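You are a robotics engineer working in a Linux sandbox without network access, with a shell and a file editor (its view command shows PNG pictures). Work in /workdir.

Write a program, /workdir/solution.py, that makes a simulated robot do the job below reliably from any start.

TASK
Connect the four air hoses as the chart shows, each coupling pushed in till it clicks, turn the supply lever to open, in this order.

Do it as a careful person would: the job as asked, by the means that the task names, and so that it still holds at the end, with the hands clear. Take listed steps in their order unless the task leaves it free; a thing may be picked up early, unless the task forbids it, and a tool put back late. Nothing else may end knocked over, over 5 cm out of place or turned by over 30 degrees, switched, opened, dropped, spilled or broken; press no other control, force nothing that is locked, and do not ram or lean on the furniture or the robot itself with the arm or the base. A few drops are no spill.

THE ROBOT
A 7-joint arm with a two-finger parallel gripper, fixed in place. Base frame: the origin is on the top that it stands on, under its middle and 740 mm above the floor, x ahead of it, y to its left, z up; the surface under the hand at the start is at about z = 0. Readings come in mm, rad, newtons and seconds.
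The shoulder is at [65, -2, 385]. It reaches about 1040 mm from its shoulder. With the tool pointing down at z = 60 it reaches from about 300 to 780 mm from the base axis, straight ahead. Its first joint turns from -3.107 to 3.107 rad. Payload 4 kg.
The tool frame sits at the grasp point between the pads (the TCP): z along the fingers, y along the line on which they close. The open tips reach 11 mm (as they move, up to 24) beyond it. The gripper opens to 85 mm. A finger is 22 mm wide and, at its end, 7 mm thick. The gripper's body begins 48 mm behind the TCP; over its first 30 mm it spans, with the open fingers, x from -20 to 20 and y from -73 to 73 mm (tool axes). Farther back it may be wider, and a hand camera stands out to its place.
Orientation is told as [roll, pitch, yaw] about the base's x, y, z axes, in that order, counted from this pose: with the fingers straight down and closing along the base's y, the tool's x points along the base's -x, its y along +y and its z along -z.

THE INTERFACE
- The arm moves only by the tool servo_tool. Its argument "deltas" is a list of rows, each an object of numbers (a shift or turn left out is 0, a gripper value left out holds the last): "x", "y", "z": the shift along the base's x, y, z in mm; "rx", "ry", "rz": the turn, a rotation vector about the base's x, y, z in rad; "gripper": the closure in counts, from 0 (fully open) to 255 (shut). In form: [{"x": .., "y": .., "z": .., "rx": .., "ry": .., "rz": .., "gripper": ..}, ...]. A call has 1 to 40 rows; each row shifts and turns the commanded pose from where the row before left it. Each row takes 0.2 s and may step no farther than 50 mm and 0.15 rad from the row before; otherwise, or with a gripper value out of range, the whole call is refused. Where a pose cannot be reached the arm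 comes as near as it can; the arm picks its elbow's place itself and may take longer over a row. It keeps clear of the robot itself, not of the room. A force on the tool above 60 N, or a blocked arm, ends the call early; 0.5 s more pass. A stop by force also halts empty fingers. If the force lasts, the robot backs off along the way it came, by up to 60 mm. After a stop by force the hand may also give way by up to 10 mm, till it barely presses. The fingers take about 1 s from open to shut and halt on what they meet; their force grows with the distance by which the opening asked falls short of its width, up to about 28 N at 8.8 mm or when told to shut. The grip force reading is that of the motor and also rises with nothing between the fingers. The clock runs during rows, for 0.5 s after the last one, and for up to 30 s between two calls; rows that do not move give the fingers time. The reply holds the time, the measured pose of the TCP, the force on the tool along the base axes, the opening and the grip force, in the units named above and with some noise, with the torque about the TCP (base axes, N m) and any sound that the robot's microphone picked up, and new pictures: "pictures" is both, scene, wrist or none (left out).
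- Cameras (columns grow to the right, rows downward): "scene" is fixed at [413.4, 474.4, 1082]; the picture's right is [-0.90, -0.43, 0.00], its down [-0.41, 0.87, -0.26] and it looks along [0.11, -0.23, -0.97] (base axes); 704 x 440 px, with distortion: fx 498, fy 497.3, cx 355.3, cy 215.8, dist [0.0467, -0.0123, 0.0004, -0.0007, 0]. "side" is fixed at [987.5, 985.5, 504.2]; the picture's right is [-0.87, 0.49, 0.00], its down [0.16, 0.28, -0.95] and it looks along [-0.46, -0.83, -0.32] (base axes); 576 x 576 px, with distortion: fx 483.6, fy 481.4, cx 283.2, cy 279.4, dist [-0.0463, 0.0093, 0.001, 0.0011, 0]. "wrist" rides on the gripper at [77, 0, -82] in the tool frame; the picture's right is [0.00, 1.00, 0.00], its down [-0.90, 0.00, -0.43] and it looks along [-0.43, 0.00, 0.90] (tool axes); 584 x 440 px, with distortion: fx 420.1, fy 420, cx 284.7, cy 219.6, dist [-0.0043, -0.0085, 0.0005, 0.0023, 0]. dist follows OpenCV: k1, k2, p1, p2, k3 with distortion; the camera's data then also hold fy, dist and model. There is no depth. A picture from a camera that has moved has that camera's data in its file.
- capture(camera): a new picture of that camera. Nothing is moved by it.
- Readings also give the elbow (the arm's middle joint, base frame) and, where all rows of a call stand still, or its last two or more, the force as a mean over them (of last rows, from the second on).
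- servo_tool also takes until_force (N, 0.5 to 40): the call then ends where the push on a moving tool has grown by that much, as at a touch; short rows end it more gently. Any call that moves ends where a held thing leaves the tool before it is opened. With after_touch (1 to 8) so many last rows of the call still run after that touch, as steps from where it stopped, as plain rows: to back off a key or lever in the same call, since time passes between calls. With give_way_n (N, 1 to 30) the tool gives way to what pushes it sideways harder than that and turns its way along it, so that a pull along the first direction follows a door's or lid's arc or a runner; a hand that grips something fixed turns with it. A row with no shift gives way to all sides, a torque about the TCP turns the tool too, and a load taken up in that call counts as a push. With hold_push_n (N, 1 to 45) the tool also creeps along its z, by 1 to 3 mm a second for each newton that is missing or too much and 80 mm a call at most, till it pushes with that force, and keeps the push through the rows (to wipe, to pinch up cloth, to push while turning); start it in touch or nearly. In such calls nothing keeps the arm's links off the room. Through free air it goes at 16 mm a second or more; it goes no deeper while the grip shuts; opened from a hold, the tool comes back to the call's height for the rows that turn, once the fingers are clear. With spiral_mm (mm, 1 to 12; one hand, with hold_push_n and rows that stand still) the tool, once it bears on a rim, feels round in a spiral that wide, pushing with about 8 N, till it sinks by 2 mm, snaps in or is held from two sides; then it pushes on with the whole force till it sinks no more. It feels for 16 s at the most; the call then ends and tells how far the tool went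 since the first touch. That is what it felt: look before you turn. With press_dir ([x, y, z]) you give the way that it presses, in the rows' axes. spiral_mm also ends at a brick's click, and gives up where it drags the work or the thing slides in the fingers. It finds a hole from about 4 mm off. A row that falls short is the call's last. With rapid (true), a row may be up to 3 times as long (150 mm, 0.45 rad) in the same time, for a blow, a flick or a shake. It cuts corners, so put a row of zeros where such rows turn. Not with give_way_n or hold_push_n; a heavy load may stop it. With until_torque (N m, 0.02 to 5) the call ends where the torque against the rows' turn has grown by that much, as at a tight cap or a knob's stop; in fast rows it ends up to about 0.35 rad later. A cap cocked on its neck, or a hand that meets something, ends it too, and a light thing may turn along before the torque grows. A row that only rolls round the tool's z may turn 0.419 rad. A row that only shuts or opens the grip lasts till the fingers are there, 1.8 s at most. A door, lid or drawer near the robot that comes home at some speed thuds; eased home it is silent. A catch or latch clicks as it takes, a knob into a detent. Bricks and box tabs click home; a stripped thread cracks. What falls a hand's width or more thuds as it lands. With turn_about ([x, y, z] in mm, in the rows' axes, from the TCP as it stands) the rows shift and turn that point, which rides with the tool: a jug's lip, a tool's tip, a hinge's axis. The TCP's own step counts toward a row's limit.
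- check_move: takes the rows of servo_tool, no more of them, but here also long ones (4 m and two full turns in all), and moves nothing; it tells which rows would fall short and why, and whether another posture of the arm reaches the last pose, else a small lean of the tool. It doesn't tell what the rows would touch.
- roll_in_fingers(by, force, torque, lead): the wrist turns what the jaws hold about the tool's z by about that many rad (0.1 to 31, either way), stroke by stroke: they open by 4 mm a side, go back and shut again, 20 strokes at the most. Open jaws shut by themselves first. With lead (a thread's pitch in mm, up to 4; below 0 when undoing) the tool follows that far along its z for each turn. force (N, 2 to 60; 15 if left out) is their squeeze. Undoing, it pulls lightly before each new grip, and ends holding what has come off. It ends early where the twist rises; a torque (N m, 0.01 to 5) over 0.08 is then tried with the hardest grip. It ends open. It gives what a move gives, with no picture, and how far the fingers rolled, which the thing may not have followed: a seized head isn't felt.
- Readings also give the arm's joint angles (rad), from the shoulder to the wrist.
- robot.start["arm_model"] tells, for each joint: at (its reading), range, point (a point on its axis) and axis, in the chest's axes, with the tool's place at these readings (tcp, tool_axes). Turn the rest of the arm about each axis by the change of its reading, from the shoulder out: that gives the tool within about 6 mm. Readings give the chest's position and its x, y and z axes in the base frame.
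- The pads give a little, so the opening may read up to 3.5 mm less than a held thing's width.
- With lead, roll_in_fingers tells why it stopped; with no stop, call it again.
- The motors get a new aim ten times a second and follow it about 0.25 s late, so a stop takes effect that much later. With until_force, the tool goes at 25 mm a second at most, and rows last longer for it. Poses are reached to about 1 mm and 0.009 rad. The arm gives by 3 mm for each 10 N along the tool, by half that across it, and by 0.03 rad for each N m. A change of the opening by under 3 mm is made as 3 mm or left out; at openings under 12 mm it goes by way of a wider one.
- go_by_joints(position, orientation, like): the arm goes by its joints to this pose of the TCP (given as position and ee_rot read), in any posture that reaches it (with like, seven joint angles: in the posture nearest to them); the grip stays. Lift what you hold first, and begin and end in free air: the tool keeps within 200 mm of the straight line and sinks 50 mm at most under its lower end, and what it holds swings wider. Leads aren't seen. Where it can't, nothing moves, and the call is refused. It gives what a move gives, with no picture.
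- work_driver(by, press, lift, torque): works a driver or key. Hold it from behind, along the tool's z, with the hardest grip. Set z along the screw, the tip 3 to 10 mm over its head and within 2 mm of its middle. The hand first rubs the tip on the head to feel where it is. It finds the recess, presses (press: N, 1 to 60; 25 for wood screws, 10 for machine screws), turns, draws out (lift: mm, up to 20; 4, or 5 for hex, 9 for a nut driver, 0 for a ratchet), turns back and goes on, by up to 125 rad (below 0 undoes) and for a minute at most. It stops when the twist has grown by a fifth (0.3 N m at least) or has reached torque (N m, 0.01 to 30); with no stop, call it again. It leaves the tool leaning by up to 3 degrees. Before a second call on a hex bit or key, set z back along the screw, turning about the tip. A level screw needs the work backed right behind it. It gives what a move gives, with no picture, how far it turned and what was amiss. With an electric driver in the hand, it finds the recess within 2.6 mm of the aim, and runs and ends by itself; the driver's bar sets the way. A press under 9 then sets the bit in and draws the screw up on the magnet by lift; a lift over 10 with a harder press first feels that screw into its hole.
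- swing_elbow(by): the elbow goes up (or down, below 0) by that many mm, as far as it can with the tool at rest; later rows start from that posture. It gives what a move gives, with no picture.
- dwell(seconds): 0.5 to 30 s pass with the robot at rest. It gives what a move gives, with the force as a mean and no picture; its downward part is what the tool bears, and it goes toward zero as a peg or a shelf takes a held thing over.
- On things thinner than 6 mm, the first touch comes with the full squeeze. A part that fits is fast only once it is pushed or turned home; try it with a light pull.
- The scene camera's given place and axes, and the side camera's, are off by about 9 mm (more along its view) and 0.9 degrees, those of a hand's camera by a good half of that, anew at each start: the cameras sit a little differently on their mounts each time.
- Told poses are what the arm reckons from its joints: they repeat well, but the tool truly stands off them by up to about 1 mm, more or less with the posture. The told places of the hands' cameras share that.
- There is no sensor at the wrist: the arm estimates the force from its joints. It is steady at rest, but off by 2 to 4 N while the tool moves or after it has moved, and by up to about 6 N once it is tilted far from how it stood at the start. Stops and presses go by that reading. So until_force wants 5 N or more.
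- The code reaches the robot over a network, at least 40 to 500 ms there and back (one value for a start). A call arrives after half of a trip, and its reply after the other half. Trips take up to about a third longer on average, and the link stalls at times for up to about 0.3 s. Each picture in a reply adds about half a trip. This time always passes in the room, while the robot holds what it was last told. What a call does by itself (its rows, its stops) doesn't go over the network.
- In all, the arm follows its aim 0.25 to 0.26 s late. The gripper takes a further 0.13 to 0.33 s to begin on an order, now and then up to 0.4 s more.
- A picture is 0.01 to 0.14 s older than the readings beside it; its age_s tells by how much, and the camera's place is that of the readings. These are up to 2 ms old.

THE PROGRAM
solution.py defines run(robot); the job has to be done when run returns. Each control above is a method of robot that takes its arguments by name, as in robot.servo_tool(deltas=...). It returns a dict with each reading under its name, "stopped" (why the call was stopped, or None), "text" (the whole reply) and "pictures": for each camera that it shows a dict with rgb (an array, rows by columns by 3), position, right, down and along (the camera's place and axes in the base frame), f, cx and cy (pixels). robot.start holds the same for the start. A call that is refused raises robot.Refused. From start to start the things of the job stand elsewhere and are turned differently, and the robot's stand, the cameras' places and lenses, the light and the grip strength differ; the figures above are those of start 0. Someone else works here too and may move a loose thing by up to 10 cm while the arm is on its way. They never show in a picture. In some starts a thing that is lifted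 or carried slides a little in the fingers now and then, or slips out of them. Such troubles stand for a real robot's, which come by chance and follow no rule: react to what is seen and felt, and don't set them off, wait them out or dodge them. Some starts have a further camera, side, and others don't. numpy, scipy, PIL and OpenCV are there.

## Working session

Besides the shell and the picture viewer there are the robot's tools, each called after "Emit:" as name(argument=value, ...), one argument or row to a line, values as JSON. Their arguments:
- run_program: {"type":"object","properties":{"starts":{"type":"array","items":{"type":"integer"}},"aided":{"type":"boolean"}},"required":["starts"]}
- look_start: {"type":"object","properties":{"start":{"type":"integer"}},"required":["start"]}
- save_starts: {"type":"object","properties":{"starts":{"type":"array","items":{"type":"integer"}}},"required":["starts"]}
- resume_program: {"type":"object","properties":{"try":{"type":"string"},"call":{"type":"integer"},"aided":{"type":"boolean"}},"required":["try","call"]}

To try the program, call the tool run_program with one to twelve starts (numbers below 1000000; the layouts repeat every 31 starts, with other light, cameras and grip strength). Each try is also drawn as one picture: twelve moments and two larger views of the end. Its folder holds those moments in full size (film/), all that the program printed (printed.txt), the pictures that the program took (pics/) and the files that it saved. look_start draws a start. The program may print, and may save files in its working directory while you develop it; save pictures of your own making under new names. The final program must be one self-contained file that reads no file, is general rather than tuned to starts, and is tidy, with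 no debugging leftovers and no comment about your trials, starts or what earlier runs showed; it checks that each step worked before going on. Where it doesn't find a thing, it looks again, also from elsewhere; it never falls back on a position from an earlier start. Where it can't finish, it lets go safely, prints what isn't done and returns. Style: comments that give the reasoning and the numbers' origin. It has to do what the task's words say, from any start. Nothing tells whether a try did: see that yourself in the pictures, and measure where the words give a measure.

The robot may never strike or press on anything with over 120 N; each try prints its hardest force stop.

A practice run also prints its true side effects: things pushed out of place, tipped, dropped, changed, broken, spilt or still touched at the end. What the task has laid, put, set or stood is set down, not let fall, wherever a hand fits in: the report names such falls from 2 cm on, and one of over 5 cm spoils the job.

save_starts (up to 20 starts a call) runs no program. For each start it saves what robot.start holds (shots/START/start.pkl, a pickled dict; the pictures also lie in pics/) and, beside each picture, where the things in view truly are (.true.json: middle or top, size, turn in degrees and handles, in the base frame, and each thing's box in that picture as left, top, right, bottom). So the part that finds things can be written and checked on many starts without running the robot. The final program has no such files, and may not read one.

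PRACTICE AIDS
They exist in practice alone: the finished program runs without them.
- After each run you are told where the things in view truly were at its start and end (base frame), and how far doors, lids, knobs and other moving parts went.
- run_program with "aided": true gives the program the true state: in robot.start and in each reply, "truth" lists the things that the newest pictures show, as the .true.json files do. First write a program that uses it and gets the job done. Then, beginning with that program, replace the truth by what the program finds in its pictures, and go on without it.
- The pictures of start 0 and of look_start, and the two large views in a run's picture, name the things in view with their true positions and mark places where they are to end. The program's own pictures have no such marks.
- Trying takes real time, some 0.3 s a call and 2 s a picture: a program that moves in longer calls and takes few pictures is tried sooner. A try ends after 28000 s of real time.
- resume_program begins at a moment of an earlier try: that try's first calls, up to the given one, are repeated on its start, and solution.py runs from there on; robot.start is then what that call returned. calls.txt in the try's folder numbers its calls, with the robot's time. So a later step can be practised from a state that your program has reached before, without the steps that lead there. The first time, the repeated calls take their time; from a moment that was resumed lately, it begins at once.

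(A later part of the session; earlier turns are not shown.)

```bash
cd /workdir && cat src/h_job.py dev/hook.py
```

```text
# ---------------------------------------------------------------- the job

class Job:
    def __init__(self, robot):
        self.arm = Arm(robot)
        self.station = None
        self.wanted = None      # the hose colour for each port
        self.setbacks = []      # places on the table where a grasp came to nothing
        self.tries = defaultdict(list)   # where each hose was to go since the last plug
        self.lever_open = False

    def find_station(self):
        """Looks over the table for the ports, then measures them from close by."""
        arm = self.arm
        for heading, y, x in itertools.product((90, -90, 0), (60, -140, 260), (500, 380, 620)):
            arm.straighten(viewing_pose(np.array([x, y, PORT_Z]), heading * DEG, 55 * DEG, 480))
            views = [arm.look()]
            ports = find_port_row(views[0])
            if ports is not None:
                break
        else:
            raise GiveUp("the ports were not found")
        facing = heading_of(np.cross(ports[-1] - ports[0], UP))
        # Block, angle off its face's normal, elevation, distance and roll. The valve block
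        # is first: its row of four can't be mistaken, and tells just where the rest are.
        middle = [(1, 45, 45, 230, 0), (1, 0, 35, 220, 0), (1, -45, 50, 230, 0),
                  (1, 0, 50, 240, -110)]
        sides = [(0, 0, 54, 200, 0), (0, 45, 45, 230, 0), (2, 0, 54, 200, 0), (2, -35, 50, 210, 0)]
        sightings = np.zeros(8)
        for aside, bearings in itertools.product((0, -15, 15), (middle, sides)):
            for block, angle, elevation, distance, roll in bearings:
                views.append(arm.look_at(
                    ports[BLOCKS[block]].mean(0), facing + (angle + aside) * DEG,
                    elevation * DEG, distance, roll * DEG))
            ports, arm.mount, sightings = adjust_ports(views, ports, sightings.max() < 2)
            if sightings.min() >= 2 and bearings is sides:
                self.station = Station(ports)
                NOTE(self, 'ports', ports[[0, 3, 7]].ravel(), sightings)
                arm.rise()
                return
        raise GiveUp("not all ports could be measured")

    def study_chart(self):
        """The chart stands to the left of the blocks."""
        for left, angle, distance in ((370, 35, 470), (420, 25, 600), (300, 15, 560),
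                                      (520, 45, 600), (100, 0, 600), (-300, 0, 600)):
            self.wanted = read_chart(self.arm.look_at(
                self.station.place([left, -110, 150]), self.station.heading + angle * DEG,
                40 * DEG, distance))
            if self.wanted is not None:
                return
        raise GiveUp("the chart could not be read")

    def look_down(self, target, heading, distance, elevation=90 * DEG):
        """A picture from above, the hand turned off that heading only as the reach asks."""
        def awkward(turn):
            pose = viewing_pose(target, heading + turn, elevation, distance)
            wound = abs(wrap(pose[3] - heading_of(wrist_of(pose)))) > WRIST_TURN - 10 * DEG
            near_mast = max(0, 130 - box_distance(pose[:3] * [1, 1, 0], Station.FOOT))
            return out_of_reach(pose) + near_mast + 15 * abs(turn) + 1000 * wound

        turn = min(np.arange(-11, 13) * 15 * DEG, key=awkward)
        return self.arm.look_at(target, heading + turn, elevation, distance)

    def survey(self, thorough):
        """The table and the hoses on it. It looks after ends that run out of the
        pictures, and all round if a hose doesn't show at all."""
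        arm, station = self.arm, self.station
        halves = sorted(station.place([[160, 200, 0], [-160, 200, 0]]),
                        key=lambda target: length(target - arm.aim[:3]))
        views = [arm.look_at(target, station.heading, 85 * DEG, 510) for target in halves]
        self.check_plugs([port for port in station.plugged if not any(
            collar_distance(view, station, port, self.wanted[port]) for view in views)])
        views.append(self.look_down(station.place([-200, 400, 0]), station.heading, 500))
        for last in (False, True):
            table = Table(station, views)
            hoses = {colour: hose for colour in range(4) if (hose := table.hose(colour))}
            targets = [end for hose in hoses.values() for end in table.unseen_ends(hose)
                       if station.room(end) > -30]
            if thorough or len(hoses) < 4:
                targets = station.place([[-420, 400, 0], [-300, 130, 0], [100, 380, 0], [320, 150, 0]])
            if last or not len(targets):
                return table, hoses
            for target in targets:
                if length(target - views[-1].eye * [1, 1, 0]) > 100:
                    views.append(self.look_down(target, station.heading, 450))

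    def next_move(self, thorough=False):
        table, hoses = self.survey(thorough)
        moves = []
        for colour in hoses:
            if not self.station.plugged.issuperset(np.flatnonzero(self.wanted == colour)):
                moves.append(Planner(self.station, hoses, colour, self.wanted,
                                     self.setbacks, self.tries[colour]).best())
        move = min(filter(None, moves), key=lambda move: move.cost, default=None)  #DEV
        NOTE(self, table, hoses, moves, move)
        return min(filter(None, moves), key=lambda move: move.cost, default=None)

    def confirm(self, move):
        """The grasp as a close look finds it now; None if the hose is gone or hemmed in."""
        point = move.grasp[:3] * [1, 1, 0]
        table = Table(self.station, [self.look_down(point, move.grasp[3], 260)])
        if move.nipple is None:
            headings = move.grasp[3] + np.arange(-24, 25, 3) * DEG
            points = around(point, move.grasp[3], [0], np.arange(-16, 16.1, 0.5))
            scores = table.hose_likeness(move.colour, points[:, None], headings, 14)
            i, j = np.unravel_index(scores.argmax(), scores.shape)
            found = [(points[i], headings[j] - move.grasp[3])] if scores.max() > 0.4 else []
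            # A loose hose may be dragged along with it, but none that is plugged in.
            shunned = {self.wanted[port] for port in self.station.plugged}
        else:
            found = [(collar - BEHIND_COLLAR * level(nipple), wrap(nipple - move.nipple))
                     for collar, nipple in table.couplings(move.colour)]
            shunned = set(range(4))
        for place, turn in found:
            grasp = np.r_[place[:2], GRASP_Z, move.grasp[3] + turn, 0, 0]
            ground = around(place, grasp[3], range(-10, 11, 2), range(-16, 17, 2))
            crowded = table.shows(shunned - {move.colour}, ground).mean() > 0.08
            NOTE(self, 'confirm', place - point, turn / DEG, table.shows(shunned - {move.colour}, ground).mean(), self.station.clearance(grasp))
            if (length(place - point) < 25 and abs(turn) < 25 * DEG and out_of_reach(grasp) < 1
                    and self.station.clearance(grasp) > 2 and not crowded):
                return grasp
        return None

    def holds(self, width):
        """The pads give by up to 3.5 mm."""
        return -3.5 < self.arm.width - width < 0.8

    def take(self, move):
        """Grasps the coupling's collar or the hose. If that fails, it leaves it lying."""
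        arm = self.arm
        grasp = self.confirm(move)
        if grasp is None:
            NOTE(self, 'unconfirmed')
            return False
        arm.move(at_height(grasp, TRAVEL_Z), opening=OPENING)
        if arm.width > OPENING + 3:
            arm.grip(OPENING)
        if arm.settle(at_height(grasp, GRASP_Z + 16)):
            # Fingers that land on something stop higher than the table would stop them.
            arm.move(shifted(grasp, -0.5 * UP), until_force=10, rest=1)
            if arm.pose[2] < GRASP_Z + 1.2:
                arm.grip(0)
                NOTE(self, 'grip', arm.width, arm.pose - grasp, arm.force)
                if self.holds(COLLAR_WIDTH) or move.nipple is None and self.holds(HOSE_WIDTH):
                    return True
        NOTE(self, 'take failed', arm.pose - grasp, arm.force, arm.reply['stopped'])
        self.let_go()
        return False

    def let_go(self):
        if self.arm.width < OPENING - 2:
            self.arm.grip(OPENING)
        self.arm.rise()

    def lay_down(self):
        """Lowers the hand till it meets the table or a hose on it, and lets go."""
        if self.arm.width > 1.5:   # else it has slipped out already
            self.arm.move(at_height(self.arm.aim, GRASP_Z + 1), until_force=8)
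        self.let_go()

    def push(self, seat):
        """Pushes the held coupling on; True at the click. The arm gives about 1 mm for
        each newton, so the aim goes far past the seat, in steps that watch the force."""
        arm, out = self.arm, self.station.out
        for _ in range(12):
            short, force = (arm.pose - seat)[:3] @ out, arm.force @ out
            # Clicks come at up to 24 N, and friction adds to that.
            if arm.heard_click or force > (15 if short > NIPPLE_OUTSIDE else 32) or short < -6:
                break
            # The push also tips the hand, which would jam the nipple: each step rights it.
            if not arm.move(arm.aim + np.r_[-4 * out, (seat - arm.pose)[3:]], pace=0.06, rest=1):
                break
            NOTE(self, 'push', arm.pose[:3] - seat[:3], arm.force, arm.width, arm.reply.get('heard'))
        clicked = arm.heard_click
        # The push comes off but for 2 mm: a pull of a few newtons would unplug it.
        depth = (arm.pose - arm.aim)[:3] @ out - 2
        arm.move(np.r_[arm.aim[:3] + depth * out, seat[3:]], pace=0.3)
        return clicked or arm.heard_click

    def insert(self, seat):
        """Plugs the held coupling in; True at its click. It lets go only of one that is
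        in the hole. The hose's weight can tip the coupling between the pads, so after
        a miss it tries a nipple's radius lower and higher."""
        arm, out, down = self.arm, self.station.out, tool_axes(seat)[:, 2]
        for lower in (0, 3.5, -3.5, 7):
            if not (arm.settle(shifted(seat, 22 * out + lower * down), pace=0.5)
                    and self.holds(COLLAR_WIDTH)):
                return False
            arm.move(shifted(arm.aim, -16 * out), pace=0.08)
            clicked = self.push(seat)
            if (arm.pose - seat)[:3] @ out < NIPPLE_OUTSIDE:
                break
            NOTE(self, 'miss')
            arm.move(shifted(seat, 22 * out + lower * down), pace=0.5)
        else:
            return False
        for _ in range(2):
            if not clicked:
                NOTE(self, 'jam')
                # It jams, being askew in the fingers. The hole holds it while they
                # take it anew, where a coupling stands just before its click.
                arm.grip(OPENING)
                arm.settle(shifted(seat, 7 * out), pace=0.2)
                arm.grip(0)
                clicked = self.push(seat)
        arm.grip(OPENING)
        arm.move(shifted(arm.aim, 3 * out - 30 * down))
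        return clicked

    def carry_out(self, move):
        arm, station = self.arm, self.station
        self.tries[move.colour].append(move.route[-1][:3] * [1, 1, 0])
        if not self.take(move):
            self.setbacks.append(move.grasp[:3] * [1, 1, 0])
            return
        route = [at_height(arm.aim, move.route[0][2]), *move.route]
        if move.port is None:
            if arm.move(*route, pace=0.7, rest=3):   # hanging ends come to rest
                arm.move(at_height(arm.aim, CARRY_Z), pace=0.4)
            self.lay_down()
            return
        inward = route[-1][3] + wrap(2 * (station.heading - route[-1][3])) / 2
        seat = station.seat_pose(move.port, inward)
        for pose, lean in zip(route[-4:], np.linspace(0, seat[4], 5)[1:]):
            pose[4] = lean
        if arm.move(*route, pace=0.8) and self.insert(seat):
            station.plugged.add(move.port)
            self.tries.clear()
            arm.rise()
        elif arm.width > OPENING - 2:   # left in its port without a click
            arm.rise()
            station.plugged.add(move.port)
            self.check_plugs([move.port])
        else:
            NOTE(self, 'carry failed', arm.width, arm.reply['stopped'])
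            arm.move(shifted(arm.aim, 25 * station.out), pace=0.3)
            arm.move(at_height(arm.aim, CARRY_Z), route[-5], pace=0.7)
            self.lay_down()

    def check_plugs(self, ports):
        """Looks closely at these plugged couplings. One that stands out is pushed home;
        one that is gone or stays out no longer counts as plugged."""
        arm, station = self.arm, self.station
        for block in BLOCKS:
            view = None
            for port in set(range(8)[block]) & set(ports):
                for attempt in range(3):
                    view = view or self.look_down(
                        station.ports[block].mean(0) + SEATED * station.out,
                        station.heading + 0.3 * attempt, 240, 80 * DEG)
                    distance = collar_distance(view, station, port, self.wanted[port])
                    NOTE(self, 'check', port, distance)
                    # Before its click a coupling stands 6 mm farther out.
                    if distance and distance < SEATED + 3:
                        break
                    view = None
                    if distance and attempt < 2:
                        seat = station.seat_pose(port, station.heading)
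                        grasp = shifted(seat, (distance - SEATED) * station.out)
                        above = shifted(grasp, -110 * tool_axes(seat)[:, 2])
                        arm.move(above, opening=OPENING, rest=4)
                        if arm.settle(grasp, pace=0.5):
                            arm.grip(0)
                            self.push(seat)
                            arm.grip(OPENING)
                        arm.move(above)
                else:
                    station.plugged.discard(port)

    def connect_hoses(self):
        # Eight moves if all goes well; the rest is for shifting hoses and for mishaps.
        for _ in range(45):
            move = self.next_move() or self.next_move(thorough=True)
            if move:
                self.carry_out(move)
            elif self.setbacks:
                self.setbacks.clear()
            else:
                raise GiveUp("no loose hose shows where it can be taken")
            if len(self.station.plugged) == 8:
                self.check_plugs(range(8))
                if len(self.station.plugged) == 8:
                    return
        raise GiveUp("the hoses could not all be connected")

    def open_lever(self):
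        """Takes the bar near its end and leads it round its pivot to the label OPEN."""
        arm, station = self.arm, self.station
        for attempt in range(5):
            view = self.look_down(station.place([-35, -25, LEVER_Z]),
                                  station.heading + 0.2 * attempt, 220, 85 * DEG)
            lever = find_lever(view, station)
            NOTE(self, 'lever', lever)
            if lever is None:
                continue
            pivot, heading = lever
            turn = wrap(station.heading - heading)
            if abs(turn) < 4 * DEG:
                self.lever_open = True
                return
            # The tips end 2 mm under the bar; 2 degrees more make up the play in the pads.
            arc = [np.r_[(pivot + 34 * level(angle))[:2], LEVER_Z + 18, angle, 0, 0]
                   for angle in heading + np.linspace(0, turn + 2 * DEG, 16)]
            arm.move(shifted(arc[0], 50 * UP), opening=30, rest=4)
            if arm.settle(shifted(arc[0], 20 * UP)) and arm.move(arc[0], until_force=10):
                arm.grip(0)
                if abs(arm.width - LEVER[1]) < 3:
                    arm.move(*arc[1:], until_force=30, rest=2)
                    NOTE(self, 'turned', arm.pose - arc[-1], arm.force, arm.reply['wrist_torque'], arm.reply['stopped'], arm.reply.get('heard'))
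                arm.grip(30)
            arm.move(shifted(arm.aim, 60 * UP))
        raise GiveUp("the lever could not be turned")

    def withdraw(self):
        """Sets down what the hand may hold and lifts it clear."""
        if self.arm.width < OPENING - 2 and self.arm.aim[2] < LEVER_Z:
            self.lay_down()
        self.arm.move(at_height(self.arm.aim, max(self.arm.aim[2], 250)))

    def left_undone(self):
        plugged = self.station.plugged if self.station else ()
        undone = [f"port {name}" for port, name in enumerate(PORT_NAMES) if port not in plugged]
        return undone + ["the supply lever"] * (not self.lever_open)


def run(robot):
    job = Job(robot)
    try:
        job.find_station()
        job.study_chart()
        job.connect_hoses()
        job.open_lever()
        print("All four hoses are connected as the chart shows, and the supply is open.")
    except (GiveUp, robot.Refused) as reason:
        print(f"Stopped: {reason}. Not done: {', '.join(job.left_undone())}.")
        job.arm.aim = job.arm.pose
    job.withdraw()

# ======== development hook ========
import pickle as _pk, time as _tm, traceback as _tb
class _Rec:
    def __init__(s,r): s._r=r; s.start=r.start; s.Refused=r.Refused; s.log=[]; s.n=0; s.last=r.start
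    def __getattr__(s,name):
        f=getattr(s._r,name)
        def g(**k):
            r=f(**k); s.n+=1
            e={a:b for a,b in r.items() if a!='pictures'}
            e['pictures']={c:{a:(b if a!='rgb' else cv2.imencode('.png',np.asarray(b))[1]) for a,b in p.items()} for c,p in (r.get('pictures') or {}).items()}
            import sys
            fr=sys._getframe(1); st=[]
            while fr and len(st)<6: st.append(fr.f_code.co_name); fr=fr.f_back
            s.log.append(dict(n=s.n,name=name,args=k,rep=e,stack=st))
            if 'position' in r: s.last=r
            return r
        return g
_run=run
def run(robot):
    global _R
    _R=_Rec(robot); t=_tm.time(); c=_tm.process_time()
    try: _run(_R)
    except Exception: print(_tb.format_exc())
    finally: _pk.dump(_R.log,open('log.pkl','wb'))
    print('real',round(_tm.time()-t),'cpu',round(_tm.process_time()-c))
np.set_printoptions(precision=1,suppress=True,linewidth=200)
_NOTES=[]
def NOTE(job,*a):
    if not isinstance(a[0],str):
        T,hs,moves,mv=a
        im=np.ascontiguousarray(np.clip(T.rgb*150,0,255).astype(np.uint8)[...,::-1]); C=[(255,255,0),(255,0,255),(0,255,0),(255,255,255)]
        px=lambda p:tuple(np.round((p[:2]-T.corner[:2])).astype(int).tolist())
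        for r in SPAN: cv2.circle(im,px(SHOULDER),int(r),(90,90,90),1)
        for k,h in hs.items():
            for p in h.line: cv2.circle(im,px(p),1,C[k],-1)
            for c,q in h.couplings: cv2.line(im,px(c),px(c+40*level(q)),C[k],1); cv2.circle(im,px(c),10,C[k],1)
        if mv:
            cv2.circle(im,px(mv.grasp),18,(0,128,255),2)
            for p in mv.route: cv2.line(im,px(p),px(p[:3]+14*level(p[3])),(0,128,255),1); cv2.circle(im,px(p),3,(0,128,255),-1)
            if p[2]>200: cv2.line(im,px(p[:3]-195*level(p[3])),px(p[:3]+195*level(p[3])),(0,128,255),1)
        cv2.putText(im,str(_R.n),(300,500),0,1,(0,0,0),2)
        cv2.imwrite(f'plan{_R.n:03d}.png',im)
        a=('PLAN',[(COLOURS[m.colour][:3],m.port,int(m.cost)) for m in moves if m],'->',mv and (COLOURS[mv.colour],mv.port))
    if a[0]=='miss':
        r=_R.capture(camera='wrist'); p=job.arm.pose
        a=(*a,[tool_axes(p).T@(np.array(t['centre'])-p[:3]) for t in r.get('truth',[]) if 'coupling' in t['name'] and length(np.array(t['centre'])-p[:3])<40])
    with open('notes.txt','a') as f: print(_R.n,job.arm.reply['time_s'],*[round(float(x),2) if isinstance(x,(float,np.floating)) else x for x in a],file=f)
```

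```bash
cd /workdir && cat src/g_plan.py
```

```text
# ---------------------------------------------------------------- choosing a move

# grasp: pose on the table; nipple: its heading, or None for a grasp on the bare hose;
# route: poses to carry it through; port: where the coupling goes, or None to lay it down.
Move = namedtuple("Move", "cost colour grasp nipple route port")


def dragged(end, slack, way):
    """Where a hose's other end lies at each step of the way. It is heavy for so soft a
    hose, so it stays put until the hose is taut and then follows."""
    ends = []
    for point in way:
        gap = end - point
        end = point + gap * np.minimum(1, slack / (length(gap)[..., None] + 1e-9))
        ends.append(end)
    return np.array(ends)


def footprint(line):
    """Points all over a hose and its couplings."""
    couplings = around(line[[0, -1]], heading_of(line[[0, -1]] - line[[2, -3]]),
                       (0, 9, 18, 27, 36), (-4, 4))
    return np.vstack([line, (line[1:] + line[:-1]) / 2, *couplings])


class Planner:
    """Finds the best next move for one hose. Costs are in mm of room given up.

    Two rules keep the hoses from tangling. A hose carries along what lies on it, so
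    the top one goes first. And a finished loop would pin what lies under it, so loose
    hoses are laid aside from its ground before it is made."""

    def __init__(self, station, hoses, colour, wanted, setbacks, tries):
        """`setbacks`: where grasps came to nothing. `tries`: where this hose was to be
        taken since the last plug went in."""
        self.station, self.colour, self.hose = station, colour, hoses[colour]
        self.wanted = wanted
        self.setbacks, self.tries = np.reshape(setbacks, (-1, 3)), np.reshape(tries, (-1, 3))
        ports = np.flatnonzero(wanted == colour).tolist()
        self.open_ports = [port for port in ports if port not in station.plugged]
        self.anchors = [station.before(port, FORECOURT) for port in ports
                        if port in station.plugged]
        spots = station.place(list(itertools.product(range(-600, 400, 40), range(90, 460, 40), [0])))
        self.spots = spots[station.room(spots) >= 0]

        plugs = np.bincount(wanted[list(station.plugged)], minlength=4)
        self.unfinished = set(np.flatnonzero(plugs < 2))
        prints = {other: footprint(hose.line) for other, hose in hoses.items()}
        urgent = {other for other in self.unfinished & set(hoses)
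                  if plugs[other] or self.intrusion(prints[other], self.unfinished - {other}).max() > 0}
        others = set(hoses) - {colour}
        self.others, self.urgent = (KDTree(np.vstack([SHOULDER, *(prints[other] for other in some)]))
                                    for some in (others, others & urgent))
        self.hindered = any(plugs[other] for other in self.hose.under) or any(
            self.intrusion(prints[other], {colour}).max() > 0 for other in others if not plugs[other])
        self.in_the_way = any(colour == other or colour in hoses[other].under for other in urgent)

    def intrusion(self, points, colours):
        """How deep points lie in the ground of those hoses' loops."""
        left, outward, _ = np.moveaxis(self.station.own(points), -1, 0)
        depths = [np.full_like(left, -np.inf)]
        for colour in colours:
            high, low = self.station.own(self.station.ports[self.wanted == colour])[:, 0]
            depths.append(np.min([LOOP_DEPTH - outward, left - low + 15, high + 15 - left], axis=0))
        return np.max(depths, axis=0)

    def trespass(self, points):
        """Cost of leaving a hose that has to wait there, with 40 mm to spare."""
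        return self.hindered * 3 * np.maximum(self.intrusion(points, range(4)) + 40, 0)

    def gap(self, points):
        """From points to the next other hose."""
        return self.others.query(points)[0]

    def crowding(self, points):
        """Cost of leaving a coupling there: nil with 60 mm to spare for its grasp. Other
        hoses count less, as they leave gaps and may be gone by then."""
        return np.clip(60 - self.station.room(points), 0, 200) + np.clip(60 - self.gap(points), 0, 45)

    def windup(self, ends, anchor, port):
        """Cost of a free end that lies turned so far from the side of its port that the
        last joint couldn't bring it round in one grasp. That begins 75 degrees off
        square to the arm; 25 are kept in hand."""
        side = np.sign((anchor - self.station.ports[port]) @ self.station.left)
        off = side * wrap(heading_of(ends - SHOULDER) + 90 * DEG - heading_of(ends - anchor))
        return 200 * np.maximum(off - 50 * DEG, 0)

    def finger_room(self, point, heading):
        """From the ground that the fingers come down on and sweep to the next hose."""
        ground = around(point, heading, (-11, 0, 11), np.linspace(-1, 1, 5) * (OPENING / 2 + 7))
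        return self.gap(ground).min() - HOSE_WIDTH / 2

    def failures_near(self, point):
        return np.sum(length(self.setbacks - point) < 15)

    def grasps(self, point, heading):
        """The grasps there, camera ahead or behind, that are in reach and hit nothing."""
        poses = [np.r_[point[:2], GRASP_Z, heading + side, 0, 0] for side in (np.pi, 0)]
        return [pose for pose in poses
                if out_of_reach(pose) < 0.01 and self.station.clearance(pose) > 4]

    def pinches(self, line):
        """Where the bare hose can be taken: index in the line, heading, grasps and cost."""
        for i in range(3, len(line) - 3):
            heading = heading_of(line[i + 2] - line[i - 2])
            if grasps := self.grasps(line[i], heading):
                yield i, heading, grasps, (50 * np.clip(5 - self.finger_room(line[i], heading), 0, 6)
                                           + 200 * self.failures_near(line[i]))

    def way_out(self, point):
        return point + max(0, FORECOURT - self.station.outward(point)) * self.station.out

    def cheapest(self, costs, grasps, ways, turns, nipple=None, port=None, z=CARRY_Z):
        """The move along the cheapest way whose turns the last joint can follow."""
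        if port is None:   # a place that did no good isn't tried again at once
            costs = costs + 60 * (cdist(ways[-1], self.tries) < 80).sum(1)
        for i in np.argsort(costs)[:np.isfinite(costs).sum()]:
            outward = heading_of(ways[:, i] - SHOULDER)
            options = []
            for grasp in grasps:
                first = outward[0] + wrap(grasp[3] - outward[0])
                options.append((np.abs(first + turns[:, i] - outward).max(), first))
            strain, first = min(options)
            if strain < WRIST_TURN:
                route = [np.r_[point[:2], z, first + turn, 0, 0]
                         for point, turn in zip(ways[:, i], turns[:, i])]
                return [Move(costs[i], self.colour, np.r_[grasps[0][:3], first, 0, 0],
                             nipple, route, port)]
        return []

    def plug_moves(self, collar, nipple):
        """Takes a coupling to a port, straight or by way of a spot that leaves the other
        end in a good place. The hand turns with the hose, which so gets no twist."""
        point = collar - BEHIND_COLLAR * level(nipple)
        grasps = self.grasps(point, nipple)
        if not grasps or self.finger_room(point, nipple) < 3 or self.failures_near(point):
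            return
        start = self.way_out(point)
        ends = self.hose.line[[0, -1]]
        other = self.anchors[0] if self.anchors else ends[length(ends - collar).argmax()]
        # The bend behind the held coupling takes up about 15 mm.
        slack = HOSE_LENGTH - BEHIND_COLLAR - (FORECOURT - SEATED if self.anchors else 15)
        slack = max(slack, length(start - other))
        for port in self.open_ports:
            goal = self.station.before(port, FORECOURT)
            stops = np.vstack([(start + goal) / 2, self.spots])
            ways = np.r_[np.linspace(start, stops, 7), np.linspace(stops, goal, 7)[1:]]
            tails = dragged(other, slack, ways)
            spans = length(ways - tails)
            bearings = np.unwrap(heading_of(ways - tails), axis=0)
            first = wrap(nipple - bearings[0])
            last = wrap(self.station.heading + np.pi - bearings[-1])
            bends = np.r_[np.linspace(first, 0, 7), np.linspace(0, last, 7)[1:]]
            # Ends that come close together throw the hose into a coil.
            costs = (0.04 * length(np.diff(ways, axis=0)).sum(0)
                     + 0.5 * np.maximum(np.minimum(spans[[0, -1]].min(0), 250) - spans.min(0), 0))
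            if self.anchors:
                bends = np.linspace(first, last, len(ways))
                costs[length(tails[-1] - other) > 1] = np.inf
            else:
                # A dragged coupling ploughs up the hoses that it meets.
                ploughs = self.gap(np.linspace(tails[:-1], tails[1:], 4)).min((0, 1)) < 10
                costs += (self.crowding(tails[-1]) + 0.04 * length(tails[-1] - other)
                          + 0.4 * np.maximum(280 - spans[-1], 0) + 40 * ploughs
                          + 0.3 * self.windup(tails[-1], goal, sum(self.open_ports) - port))
            turns = bearings + bends - bearings[0] - bends[0]
            yield from self.cheapest(costs, grasps, ways, turns, nipple, port)

    def lift_moves(self):
        """Lifts the hose by its middle, clear of the others, and lays it in a free place.
        It hangs as an arch 215 mm high and spreads out again as it lands."""
        line = self.hose.line
        headings = np.tile(np.arange(12) * 15 * DEG, len(self.spots))
        spots = np.repeat(self.spots, 12, axis=0)
        bodies = around(spots, headings, np.linspace(-0.5, 0.5, 21) * HOSE_LENGTH, [0])
        costs = (self.crowding(bodies[:, [0, -1]]).sum(1) + self.trespass(bodies).max(1)
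                 + np.maximum(60 - self.gap(bodies), 0).mean(1)
                 + 3 * np.maximum(50 - self.urgent.query(bodies)[0].min(1), 0))
        costs[self.station.room(bodies).min(1) < -20] = np.inf
        for i, heading, grasps, cost in self.pinches(line):
            off_middle = 8 * (i - (len(line) - 1) / 2)
            doubt = abs(off_middle) + abs(HOSE_LENGTH - 8 * (len(line) - 1)) / 2
            if doubt < 55:
                turns = wrap(2 * (headings - heading)) / 2
                ways = np.linspace(self.way_out(line[i]), spots + off_middle * level(heading + turns), 7)
                yield from self.cheapest(costs + cost + 0.5 * doubt, grasps, ways,
                                         np.linspace(0, turns, 7), z=255 + doubt)

    def drag_moves(self, line):
        """Pinches the hose and drags it, so that the line's last end comes to lie free."""
        for i, heading, grasps, cost in self.pinches(line):
            if self.anchors:
                other = self.anchors[0] - (FORECOURT - SEATED) * self.station.out
                slack = length(line[0] - other) + 8 * i - 35   # spare, not to tug at the plug
                rest = max(HOSE_LENGTH - 35 - slack, 24)
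            else:
                other, slack, rest = line[0], 8 * i, 8 * (len(line) - 1 - i)
            if slack < 90:
                continue
            ways = np.linspace(self.way_out(line[i]), self.spots, 7)
            tails = dragged(other, np.inf if self.anchors else slack, ways)
            spans = length(ways - tails)
            bearings = np.unwrap(heading_of(ways - tails), axis=0)
            turns = bearings - bearings[0] - np.linspace(0, wrap(heading - bearings[0]), len(ways))
            # An end of up to 150 mm rides along with the hand; from 230 mm on it trails.
            stiff = np.clip((230 - rest) / 80, 0, 1)
            ends = np.array([self.spots + rest * level(bearings[-1]), dragged(line[-1], rest, ways)[-1]])
            outcomes = 2 * self.crowding(ends)
            costs = (cost + 0.15 * rest + 0.04 * length(self.spots - line[i])
                     + 0.4 * np.maximum(slack - spans[-1], 0)
                     + 0.3 * np.maximum(np.minimum(spans[0], spans[-1]) - spans.min(0), 0))
            if self.anchors:
                outcomes += self.windup(ends, other, self.open_ports[0])
                costs[spans[-1] > slack] = np.inf
            else:   # lifting is better, where it can be done
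                outcomes += self.trespass(ends) / 2
                costs += 150 + 0.2 * self.crowding(tails[-1]) + self.trespass(tails[-1]) / 2
            costs[length(self.spots - line[i]) < 40] = np.inf
            yield from self.cheapest(costs + [stiff, 1 - stiff] @ outcomes, grasps, ways, turns)

    def best(self):
        """The hose's best move, its cost now telling how soon it is due; else None."""
        moves = []
        if self.anchors or not self.hindered or len(self.tries) > 2:
            moves = [move for end in self.hose.couplings for move in self.plug_moves(*end)]
        if not moves:
            lines = [self.hose.line, self.hose.line[::-1]]
            if self.anchors:
                lines = [min(lines, key=lambda line: length(line[0] - self.anchors[0]))]
            else:
                moves.extend(self.lift_moves())
            moves.extend(move for line in lines for move in self.drag_moves(line))
        if not moves:
            return None
        move = min(moves, key=lambda move: move.cost)
        # A hose that is begun is finished first; then comes one that can be begun, then
        # one that has to make way. One that two tries haven't helped lets others go first.
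        rank = 0 if self.anchors else 1 if not self.hindered else 2 if self.in_the_way else 4
        rank += 3 * bool(self.hose.under) + max(len(self.tries) - 1, 0)
        return move._replace(cost=move.cost + 300 * rank)
```

```bash
cd /workdir && cat src/e_station.py src/f_table.py; cat dev/sm.py dev/calls.py dev/sh.py dev/pl.py dev/ed.py
```

```text
def box_distance(points, boxes):
    """From each point to the nearest of the boxes (lower and upper corner)."""
    points = points[..., None, :]
    return length(points - np.clip(points, boxes[:, 0], boxes[:, 1])).min(-1)


class Station:
    """The measured ports, and what stands round them. Its own coordinates count from
    the foot of the valve block's face: to the left (facing it), outward and up."""

    FIXTURES = np.array([
        [[160, -50, 0], [240, 0, 80]], [[168, -42, 80], [232, -8, 120]],       # slide, brush
        [[-80, -60, 0], [80, 0, 70]], [[18, -55, 70], [77, -15, 116]],         # valves, coils
        [[-62, -52, 70], [12, -28, 113]],                                      # shut lever
        [[-240, -50, 0], [-160, 0, 70]], [[-212, -37, 70], [-188, -13, 113]],  # stop, its pin
        [[-260, -60, 0], [-142, 0, 8]], [[-98, -60, 0], [98, 0, 8]],           # flanges
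        [[142, -60, 0], [260, 0, 8]],
        [[230, -250, 0], [700, -10, 90]], [[140, -250, 0], [700, -60, 280]]])  # leaning chart
    FOOT = np.array([[[-120, -140, 0], [135, 230, 400]]])   # the robot's, in the base frame

    def __init__(self, ports):
        self.ports = ports
        self.origin = ports[BLOCKS[1]].mean(0) * [1, 1, 0]
        self.left = unit((ports[0] - ports[-1]) * [1, 1, 0])
        self.out = np.cross(UP, self.left)
        self.axes = np.array([self.left, self.out, UP])
        self.heading = heading_of(self.out)
        self.plugged = set()

    def place(self, own):
        return self.origin + np.asarray(own) @ self.axes

    def own(self, points):
        return (points - self.origin) @ self.axes.T

    def outward(self, points):
        return (points - self.origin) @ self.out

    def before(self, port, distance):
        """The point on the table so far in front of a port."""
        return self.ports[port] * [1, 1, 0] + distance * self.out

    def room(self, points):
        """How far points lie inside the part of the table where the hand can grasp at
        any heading: in reach, and off the blocks, the table's edge and the robot."""
        radius, outward = length((points - SHOULDER)[..., :2]), self.outward(points)
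        return np.min([radius - SPAN[0], SPAN[1] - radius, outward - FORECOURT, 460 - outward,
                       self.own(points)[..., 0] + 560, box_distance(points, self.FOOT) - 110], axis=0)

    def clearance(self, pose):
        """Between the hand, with the fingers at OPENING, and the nearest fixed thing."""
        # Outline of the hand by its pictures: behind the TCP, half widths along x and y.
        outline = np.array([[-24, 11, 18], [0, 11, 22], [14, 17, 32], [26, 20, 41],
                            [45, 20, 54], [63, 20, 64], [78, 22, 66], [85, 40, 42]])
        behind = np.arange(-24, 100, 6)
        half = np.c_[tuple(np.interp(behind, outline[:, 0], outline[:, i]) for i in (1, 2))]
        hand = [np.c_[half * side, -behind]
                for side in itertools.product((-1, 0, 1), (-1, -0.5, 0, 0.5, 1))]
        camera = list(itertools.product((60, 85, 110), (-19, 19), (-73, -95)))
        socket = list(itertools.product([-60], (-19, 19), [-85]))
        points = pose[:3] + np.vstack([*hand, camera, socket]) @ tool_axes(pose).T
        plugs = [self.own(self.ports[port]) + [[-8, 0, -8], [8, 40, 8]] for port in self.plugged]
        return min(box_distance(self.own(points), np.array([*self.FIXTURES, *plugs])).min(),
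                   box_distance(points, self.FOOT).min())

    def seat_pose(self, port, heading):
        """The hand holding a coupling that is home, leaning about it as the reach asks."""
        for lean in sorted(np.arange(-40, 41, 2) * DEG, key=abs):
            pose = np.r_[self.ports[port] + (SEATED + BEHIND_COLLAR) * self.out, heading, lean, 0]
            pose = shifted(pose, (LYING_Z - GRASP_Z) * tool_axes(pose)[:, 2])
            if all(out_of_reach(shifted(pose, way * self.out)) < 0.01 for way in (-30, 0, 35)):
                return pose
        raise GiveUp(f"port {PORT_NAMES[port]} is out of reach")


# ---------------------------------------------------------------- chart and lever

def read_chart(view):
    """The hose colour for each port, from left to right; None if no chart shows whole.
    The chart draws the ports in their true order, as a row of dots that the coloured
    lines hang from. A dot is a round spot of ink that only one thin line leaves."""
    circle = level(np.arange(36) * 10 * DEG)[:, :2]
    dots, stems, colours = [], [], []
    for colour, ink in enumerate(inks(cv2.GaussianBlur(view.balanced(), (0, 0), 0.7))):
        depth = ndimage.distance_transform_edt(ink > 0.45)
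        peaks = (depth == ndimage.maximum_filter(depth, 13)) & (depth > 3)
        labels, count = ndimage.label(ndimage.binary_dilation(peaks, iterations=2))
        for row, column in ndimage.maximum_position(depth, labels, range(1, count + 1)):
            rim = [column, row] + 1.9 * depth[row, column] * circle
            inked = ndimage.map_coordinates(ink, rim.T[::-1], order=1) > 0.35
            if 0 < inked.mean() < 0.25:
                dots.append([column, row])
                stems.append(circle[inked].mean(0))
                colours.append(colour)
    dots, stems, colours = np.array(dots, float), np.array(stems), np.array(colours)
    for first, last in itertools.permutations(dots, 2):
        span = length(last - first)
        if span < 80:
            continue
        right = (last - first) / span
        down = np.array([-right[1], right[0]])
        along = (dots - first) @ right
        in_row = ((np.abs((dots - first) @ down) < 4) & (stems @ down > 0.6)
                  & (np.abs(along - span / 2) < span / 2 + 1))
        if np.all(np.bincount(colours[in_row], minlength=4) == 2):
            return colours[in_row][np.argsort(along[in_row])]
    return None


def find_lever(view, station):
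    """The lever's pivot and the heading of its bar, or None. The bar points to the
    left at the label SHUT and outward at the label OPEN."""
    labels, count = ndimage.label(inks(view.balanced())[RED] > 0.5)
    for label in range(1, count + 1):
        pixels = np.argwhere(labels == label)[:, ::-1]
        if len(pixels) < 200:
            continue
        points = view.at_height(pixels, LEVER_Z + 2)
        spread, axes = np.linalg.eigh(np.cov(points.T))
        sides = np.sqrt(12 * spread[:0:-1])   # of an evenly filled rectangle
        if np.all(np.abs(sides - LEVER) < [10, 5]):
            along = axes[:, 2] * np.sign(axes[:, 2] @ (station.left + station.out))
            return points.mean(0) - (LEVER[0] / 2 - 7) * along, heading_of(along)
    return None


def collar_distance(view, station, port, colour):
    """How far out a collar of that colour stands in front of a port; None if none does.
    At 4 mm beside the axis only the collar has the colour: the hose is too thin."""
    steps = np.arange(12, 55, 0.5)
    points = around(station.ports[port], station.heading, steps, (-4, 0, 4)).reshape(-1, 3, 3)
    left, middle, right = view.sample(inks(view.balanced())[colour], points).T
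    on_collar = np.r_[np.zeros(10), np.ones(18), np.zeros(10)] / 18
    ahead = np.r_[np.ones(10), np.zeros(28)] / 10
    fit = (np.correlate(np.minimum(left, right), on_collar - ahead[::-1])
           + np.correlate((left + middle + right) / 3, on_collar - ahead))
    return steps[fit.argmax()] + 9.25 if fit.max() > 0.6 else None


# ---------------------------------------------------------------- the hoses

# line: points 8 mm apart along what shows of it; couplings: (collar, nipple's heading);
# under: the colours of the hoses that lie on it.
Hose = namedtuple("Hose", "line couplings under")


class Table:
    """A top view of the table before the ports, 1 mm a pixel, merged from views."""

    def __init__(self, station, views):
        corners = station.place(list(itertools.product((-650, 550), (-20, 500), (0,))))
        self.corner = corners.min(0)
        columns, rows = np.meshgrid(*map(np.arange, np.ptp(corners, axis=0)[:2]))
        grid = np.dstack([columns, rows, np.full(rows.shape, LYING_Z)]) + self.corner
        self.inks = np.zeros((4, *rows.shape), np.float32)   # each from the steepest view
        # A hose that rises to a port shows elsewhere in each view, and would break at
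        # a seam. So hoses are followed on the inks of all views laid over each other.
        self.strokes = self.inks.copy()
        self.steepness = np.zeros(rows.shape)
        self.rgb = np.ones(grid.shape)  #DEV
        for view in views:
            seen = self.visible(station, view, grid)
            if not seen.any():
                continue
            top = view.sample(view.rgb, grid)
            top[~seen] = np.median(top[seen][::7], axis=0)
            # A median far wider than a hose leaves the bare table, with its light and shade.
            top /= np.maximum(cv2.medianBlur(top.astype(np.uint8), 61), 20)
            ink = inks(cv2.GaussianBlur(top, (0, 0), 0.6))
            # The shadow that lines a coloured hose is no black hose.
            ink[BLACK] *= np.clip(1.5 - 2 * ndimage.maximum_filter(ink[:BLACK].max(0), 7), 0, 1)
            steepness = seen * view.eye[2] / length(grid - view.eye)
            self.rgb[steepness > self.steepness] = top[steepness > self.steepness]  #DEV
            self.inks = np.where(steepness > self.steepness, ink, self.inks)
            self.strokes = np.maximum(self.strokes, ink * seen)
            self.steepness = np.maximum(self.steepness, steepness)
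        self.bare = (1 - ndimage.maximum_filter(self.strokes.max(0), 5)) * (self.steepness > 0)

    def visible(self, station, view, grid):
        """Where the view shows the table, past fingers, blocks and the robot's foot."""
        high, wide = view.rgb.shape[:2]
        clear = np.ones((high, wide), np.float32)
        finger = np.array([[0, 1], [0, 0.84], [0.13, 0.63], [0.28, 0.63], [0.28, 0.9], [0.22, 1]])
        for outline in (finger, np.abs([1, 0] - finger)):
            cv2.fillConvexPoly(clear, (outline * [wide, high]).astype(np.int32), 0)
        seen = (view.sample(clear, grid) > 0.999).astype(np.uint8)
        solids = [station.place(list(itertools.product(*box.T))) for box in station.FIXTURES]
        solids.append(np.minimum(list(itertools.product(*station.FOOT[0].T)), [1e4, 1e4, 100]))
        for solid in solids:
            rays = np.minimum(solid - view.eye, [1e4, 1e4, -20])
            shadow = view.eye + rays * (LYING_Z - view.eye[2]) / rays[:, 2:] - self.corner
            cv2.fillConvexPoly(seen, cv2.convexHull(shadow[:, :2].astype(np.int32)), 0)
        return seen > 0

    def at(self, image, points):
        columns, rows, _ = np.moveaxis(points - self.corner, -1, 0)
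        return ndimage.map_coordinates(image, [rows, columns], order=1)

    def ink(self, colour, points, headings, along, across):
        """The mean ink on a small grid round each point."""
        return self.at(self.inks[colour], around(points, headings, along, across)).mean(-1)

    def guesses(self, colour, spacing):
        """Points of that colour, each with every heading."""
        rows, columns = np.nonzero(self.inks[colour][::spacing, ::spacing] > 0.5)
        points = spacing * np.c_[columns, rows, 0 * rows] + self.corner
        headings = np.arange(36) * 10 * DEG
        return np.repeat(points, len(headings), axis=0), np.tile(headings, len(points))

    def coupling_likeness(self, colour, collars, headings):
        """About 0.55 on a coupling; near 0 if collar, hose, bare hexagon or nipple lacks."""
        def ink(which, along, across):
            return self.ink(which, collars, headings, along, across)

        def beside(which, along):
            return np.minimum(ink(which, along, [-8]), ink(which, along, [8]))

        def yellowest(along, across):
            return self.at(self.inks[YELLOW], around(collars, headings, along, across)).max(-1)

        collar = ink(colour, (-3, 0, 3), (-4, 0, 4)) - ink(colour, (6.5, 9), (-3, 3))
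        hose = ink(colour, (-9, -14, -19), (-2, 2)) - beside(colour, (-12, -19))
        hexagon = 1 - np.maximum(*(ink(which, (14, 23), (-3, 3)) for which in (colour, YELLOW)))
        # Brass stays under 0.7, unlike a yellow collar, and has bare table round it.
        rim = np.maximum(yellowest((30, 35, 40, 45), (-8, 8)), yellowest([48], (-5, 0, 5)))
        nipple = (ink(YELLOW, (32, 35, 38), (-1.5, 1.5)) - 0.9 * rim
                  - 4 * np.maximum(yellowest((32, 35, 38), (-3, 0, 3)) - 0.72, 0))
        return np.prod(np.clip([collar, hose, hexagon, nipple], 0.1, 1) - 0.1, axis=0) ** 0.25

    def couplings(self, colour):
        collars, headings = self.guesses(colour, 2)
        brass = self.ink(YELLOW, collars, headings, [35], [0]) > 0.15
        collars, headings = collars[brass], headings[brass]
        scores = self.coupling_likeness(colour, collars, headings)
        found = []
        while len(found) < 4 and scores.max(initial=0) > 0.35:
            first = np.r_[collars[scores.argmax(), :2], headings[scores.argmax()]]
            x, y, heading = optimize.fmin(
                lambda v: -self.coupling_likeness(colour, np.r_[v[:2], 0], v[2]), first,
                initial_simplex=first + np.eye(4, 3) * [1, 1, 0.04], xtol=0.02, disp=False)
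            found.append((np.array([x, y, 0]), heading))
            scores[length(collars - found[-1][0]) < 14] = 0
        return found

    def hose_likeness(self, colour, points, headings, reach):
        """About 0.9 on the middle of a hose that runs straight so far either way."""
        along = np.linspace(-reach, reach, 7)
        sides = [self.ink(colour, points, headings, along, [side]) for side in (-8, 8)]
        return self.ink(colour, points, headings, along, (-2, 0, 2)) - np.maximum(*sides)

    def follow(self, colour, point, heading):
        """The smooth line on from a point that gathers the most ink, with that gain.
        Many lines are kept in the race, so the winner gets under crossing hoses."""
        turns = np.array([0, -4, 4, -9, 9, -18, 18]) * DEG
        lines, headings, gains = point[None, None], np.array([heading]), np.zeros(1)
        best = (0.0, lines[0])
        for _ in range(int(HOSE_LENGTH / 8) + 1):
            parents = np.repeat(np.arange(len(lines)), len(turns))
            headings = np.add.outer(headings, turns).ravel()
            points = lines[parents, -1] + 8 * level(headings)
            ink = self.at(self.strokes[colour], around(points, headings, (-4, 0), (-1.5, 1.5)))
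            gains = (np.subtract.outer(gains, 2.5 * turns ** 2).ravel()
                     + ink.mean(-1) - 0.2 - 0.5 * self.at(self.bare, points))
            order = np.argsort(-gains)
            cells = np.round(np.c_[points[:, :2] / 2, headings / 0.1]) @ [1e6, 1e3, 1]
            keep = order[np.sort(np.unique(cells[order], return_index=True)[1])[:60]]
            lines = np.concatenate([lines[parents[keep]], points[keep, None]], axis=1)
            headings, gains = headings[keep], gains[keep]
            if gains[0] > best[0]:
                best = (gains[0], lines[0])
            elif gains[0] < best[0] - 4:
                break
        return best

    def hose(self, colour):
        """The hose of that colour, followed from its couplings and its clearest stretches."""
        couplings = self.couplings(colour)
        lines = [self.follow(colour, collar, heading + np.pi) for collar, heading in couplings]
        # A coupling counts only with some 5 cm of hose behind it.
        couplings = [coupling for coupling, (gain, _) in zip(couplings, lines) if gain > 4]
        points, headings = self.guesses(colour, 4)
        scores = self.hose_likeness(colour, points, headings, 14)
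        while len(lines) < 6:
            for _, line in lines:
                scores[cdist(points, line).min(1) < 20] = 0
            if scores.max(initial=0) < 0.45:
                break
            seed = scores.argmax()
            (gain, line), (more, back) = (self.follow(colour, points[seed], headings[seed] + turn)
                                          for turn in (0, np.pi))
            lines.append((gain + more - 2, np.vstack([back[:0:-1], line])))
        gain, line = max(lines, key=lambda found: found[0], default=(0, None))
        if gain < 5:
            return None
        # Where a hose dips under the yellow one it looks like a coupling, but runs on.
        couplings = [(collar, heading) for collar, heading in couplings
                     if np.all(length(line[8:-8] - collar) > 10)]
        return Hose(line, couplings, self.covers(colour, line))

    def covers(self, colour, line):
        """The other colours that fill a gap in this hose."""
        fine = np.linspace(line[:-1], line[1:], 4, endpoint=False, axis=1).reshape(-1, 3)
        ink = np.array([self.at(ink, fine) for ink in self.inks])
        # A raised stretch may be traced beside where it shows: that makes no gap.
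        traced = ndimage.binary_dilation(ink[colour] > 0.6, iterations=8)
        return set(ink.argmax(0)[traced & (ink.max(0) > 0.42)].tolist()) - {colour}

    def shows(self, colours, points):
        """For each point, whether a hose of one of these colours lies on top there."""
        return self.at(self.inks[list(colours)].max(0, initial=0), points) > 0.65

    def unseen_ends(self, hose):
        """The places where the hose runs out of the views."""
        ends = hose.line[[0, -1]]
        beyond = ends + 45 * unit(ends - hose.line[[2, -3]])
        return list(beyond[self.at(self.steepness, beyond) == 0])
from t6 import *
import re
# summary of each run of a batch
for d in sorted(glob.glob(f'/workdir/runs/{sys.argv[1]}_start*'),key=lambda d:int(d.split('start')[1])):
    s=d.split('start')[1]; out=[]
    if not os.path.exists(d+'/log.pkl'): print(s,'no log'); continue
    log=load(os.path.basename(d)); ev=[]
    for l in (open(d+'/notes.txt') if os.path.exists(d+'/notes.txt') else []):
        if not l.split()[0].isdigit(): continue
        n=int(l.split()[0])
        if 'PLAN' in l:
            m=re.search(r"-> \('(\w+)', (\w+)\)",l)
            ev.append((n,f"{n}:"+({'blue':'B','red':'R','yellow':'Y','black':'K'}[m[1]]+m[2].replace('None','~') if m else 'none')))
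        elif 'take failed' in l: ev.append((n,'!take'))
        elif 'carry failed' in l: ev.append((n,'!carry'))
        elif 'unconfirmed' in l: ev.append((n,'!conf'))
        elif 'miss' in l: ev.append((n,'!miss'))
        elif 'jam' in l: ev.append((n,'!jam'))
        elif 'check' in l and ('None' in l or float(l.split()[-1])>29): ev.append((n,'!chk'+'='.join(l.split()[-2:])))
    for e in log:
        r=e['rep']
        if r.get('heard') and r['heard']!='snap': ev.append((e['n'],f"<{r['heard']}@{e['n']}>"))
        if r.get('stopped') and 'lay_down' not in e['stack']: ev.append((e['n'],f"<{r['stopped'].split(':',1)[-1][1:22]}@{e['n']}>"))
        elif 'out of reach' in r['text']: ev.append((e['n'],f"<reach@{e['n']}>"))
    print(s,'|',' '.join(x for _,x in sorted(ev,key=lambda x:x[0])))
from ut import *
log=load(sys.argv[1]); a,b=int(sys.argv[2]),int(sys.argv[3])
for e in log:
    if a<=e['n']<=b:
        r=e['rep']; st='/'.join(x for x in e['stack'] if x not in('send','<genexpr>','move','run','look','<module>','main'))[:40]
        if 'position' in r:
            d=e['args'].get('deltas',[]); tot=np.round([sum(x.get(k,0) for x in d) for k in 'xyz'],1)
            print(e['n'],st,r['time_s'],len(d),tot,r['position'],r['ee_rot'],'F',r['wrist_force'],'w',r['gripper_width'],r['finger_force'],r.get('heard',''),r['stopped'] or '',[v for k,v in r.items() if 'reach' in k] or '', r['joint angles'] if len(sys.argv)>4 else '')
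        else: print(e['n'],st,e['name'],r['text'][:150])
from ut import *
# sh.py RUN cols n n n ... : montage of the pictures of these calls
log=load(sys.argv[1]); ims=[]
for e in log:
    if str(e['n']) in sys.argv[4:]:
        for c in e['rep']['pictures']:
            im=bgr(pic(e,c)['rgb']); cv2.putText(im,str(e['n']),(5,20),0,.7,(0,255,255),2); ims.append(im)
mont(ims,int(sys.argv[2]),'/workdir/v/a.png',float(sys.argv[3]))
from ut import *
# pl.py cols run:n,n,n ... montage of the plan pictures
ims=[]
for a in sys.argv[2:]:
    r,ns=a.split(':'); r=r.replace('_','_start')
    fs=sorted(glob.glob(f'/workdir/runs/{r}/plan*.png')) if ns=='*' else [f'/workdir/runs/{r}/plan{int(n):03d}.png' for n in ns.split(',')]
    ims+=[cv2.imread(f)[:,80:1030] for f in fs]
c=int(sys.argv[1]); mont(ims,c,'/workdir/v/a.png',min(1,1.9/c))
def ed(f,*pairs):
    p='/workdir/src/'+f; s=open(p).read()
    for a,b in zip(pairs[::2],pairs[1::2]):
        assert s.count(a)==1,(s.count(a),a)
        s=s.replace(a,b)
    open(p,'w').write(s)
def between(f,a,b,new):
    p='/workdir/src/'+f; s=open(p).read(); i=s.index(a); j=s.index(b,i) if b else len(s)
    open(p,'w').write(s[:i]+new+s[j:])
```

```bash
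cd /workdir && ls runs | tail -12; grep miss runs/020_*/notes.txt
```

```text
017_start3
017_start9
018_start0
019_start0
020_start14
020_start15
020_start16
020_start17
020_start19
020_start21
020_start27
020_start9
runs/020_start14/notes.txt:243 410.5 miss [array([26.2,  0.2, 17.9])]
runs/020_start14/notes.txt:361 595.7 miss [array([-26.2,  -0.2,  17.5])]
runs/020_start15/notes.txt:274 392.2 miss [array([29.3,  0. , 17.7])]
runs/020_start15/notes.txt:314 445.1 miss [array([28.1, -0.6, 16.1])]
runs/020_start16/notes.txt:147 291.1 miss [array([28.5,  0.2, 16.7])]
runs/020_start16/notes.txt:313 627.7 miss [array([-27.3,  -0.6,  17.1])]
runs/020_start16/notes.txt:595 1162.8 miss [array([25.4,  0.6, 15.3])]
runs/020_start17/notes.txt:172 268.2 miss [array([27.9, -1.2, 15.3])]
runs/020_start17/notes.txt:303 459.9 miss [array([-26.7,   1.4,  15.8])]
runs/020_start17/notes.txt:412 616.1 miss [array([-25.5,   0.9,  17.4])]
runs/020_start17/notes.txt:419 622.6 miss [array([-25.5,   0.4,  16.8])]
runs/020_start17/notes.txt:426 629.1 miss [array([-25.6,   0.7,  17. ])]
runs/020_start17/notes.txt:433 635.6 miss [array([-25.1,   1. ,  16.1])]
runs/020_start19/notes.txt:355 526.6 miss [array([27.1, -0.2, 18. ])]
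runs/020_start19/notes.txt:364 536.5 miss [array([27. ,  0.3, 18.4])]
runs/020_start19/notes.txt:373 545.5 miss [array([26.8, -0. , 19.1])]
runs/020_start19/notes.txt:382 555.2 miss [array([27.2, -0.2, 19. ])]
```

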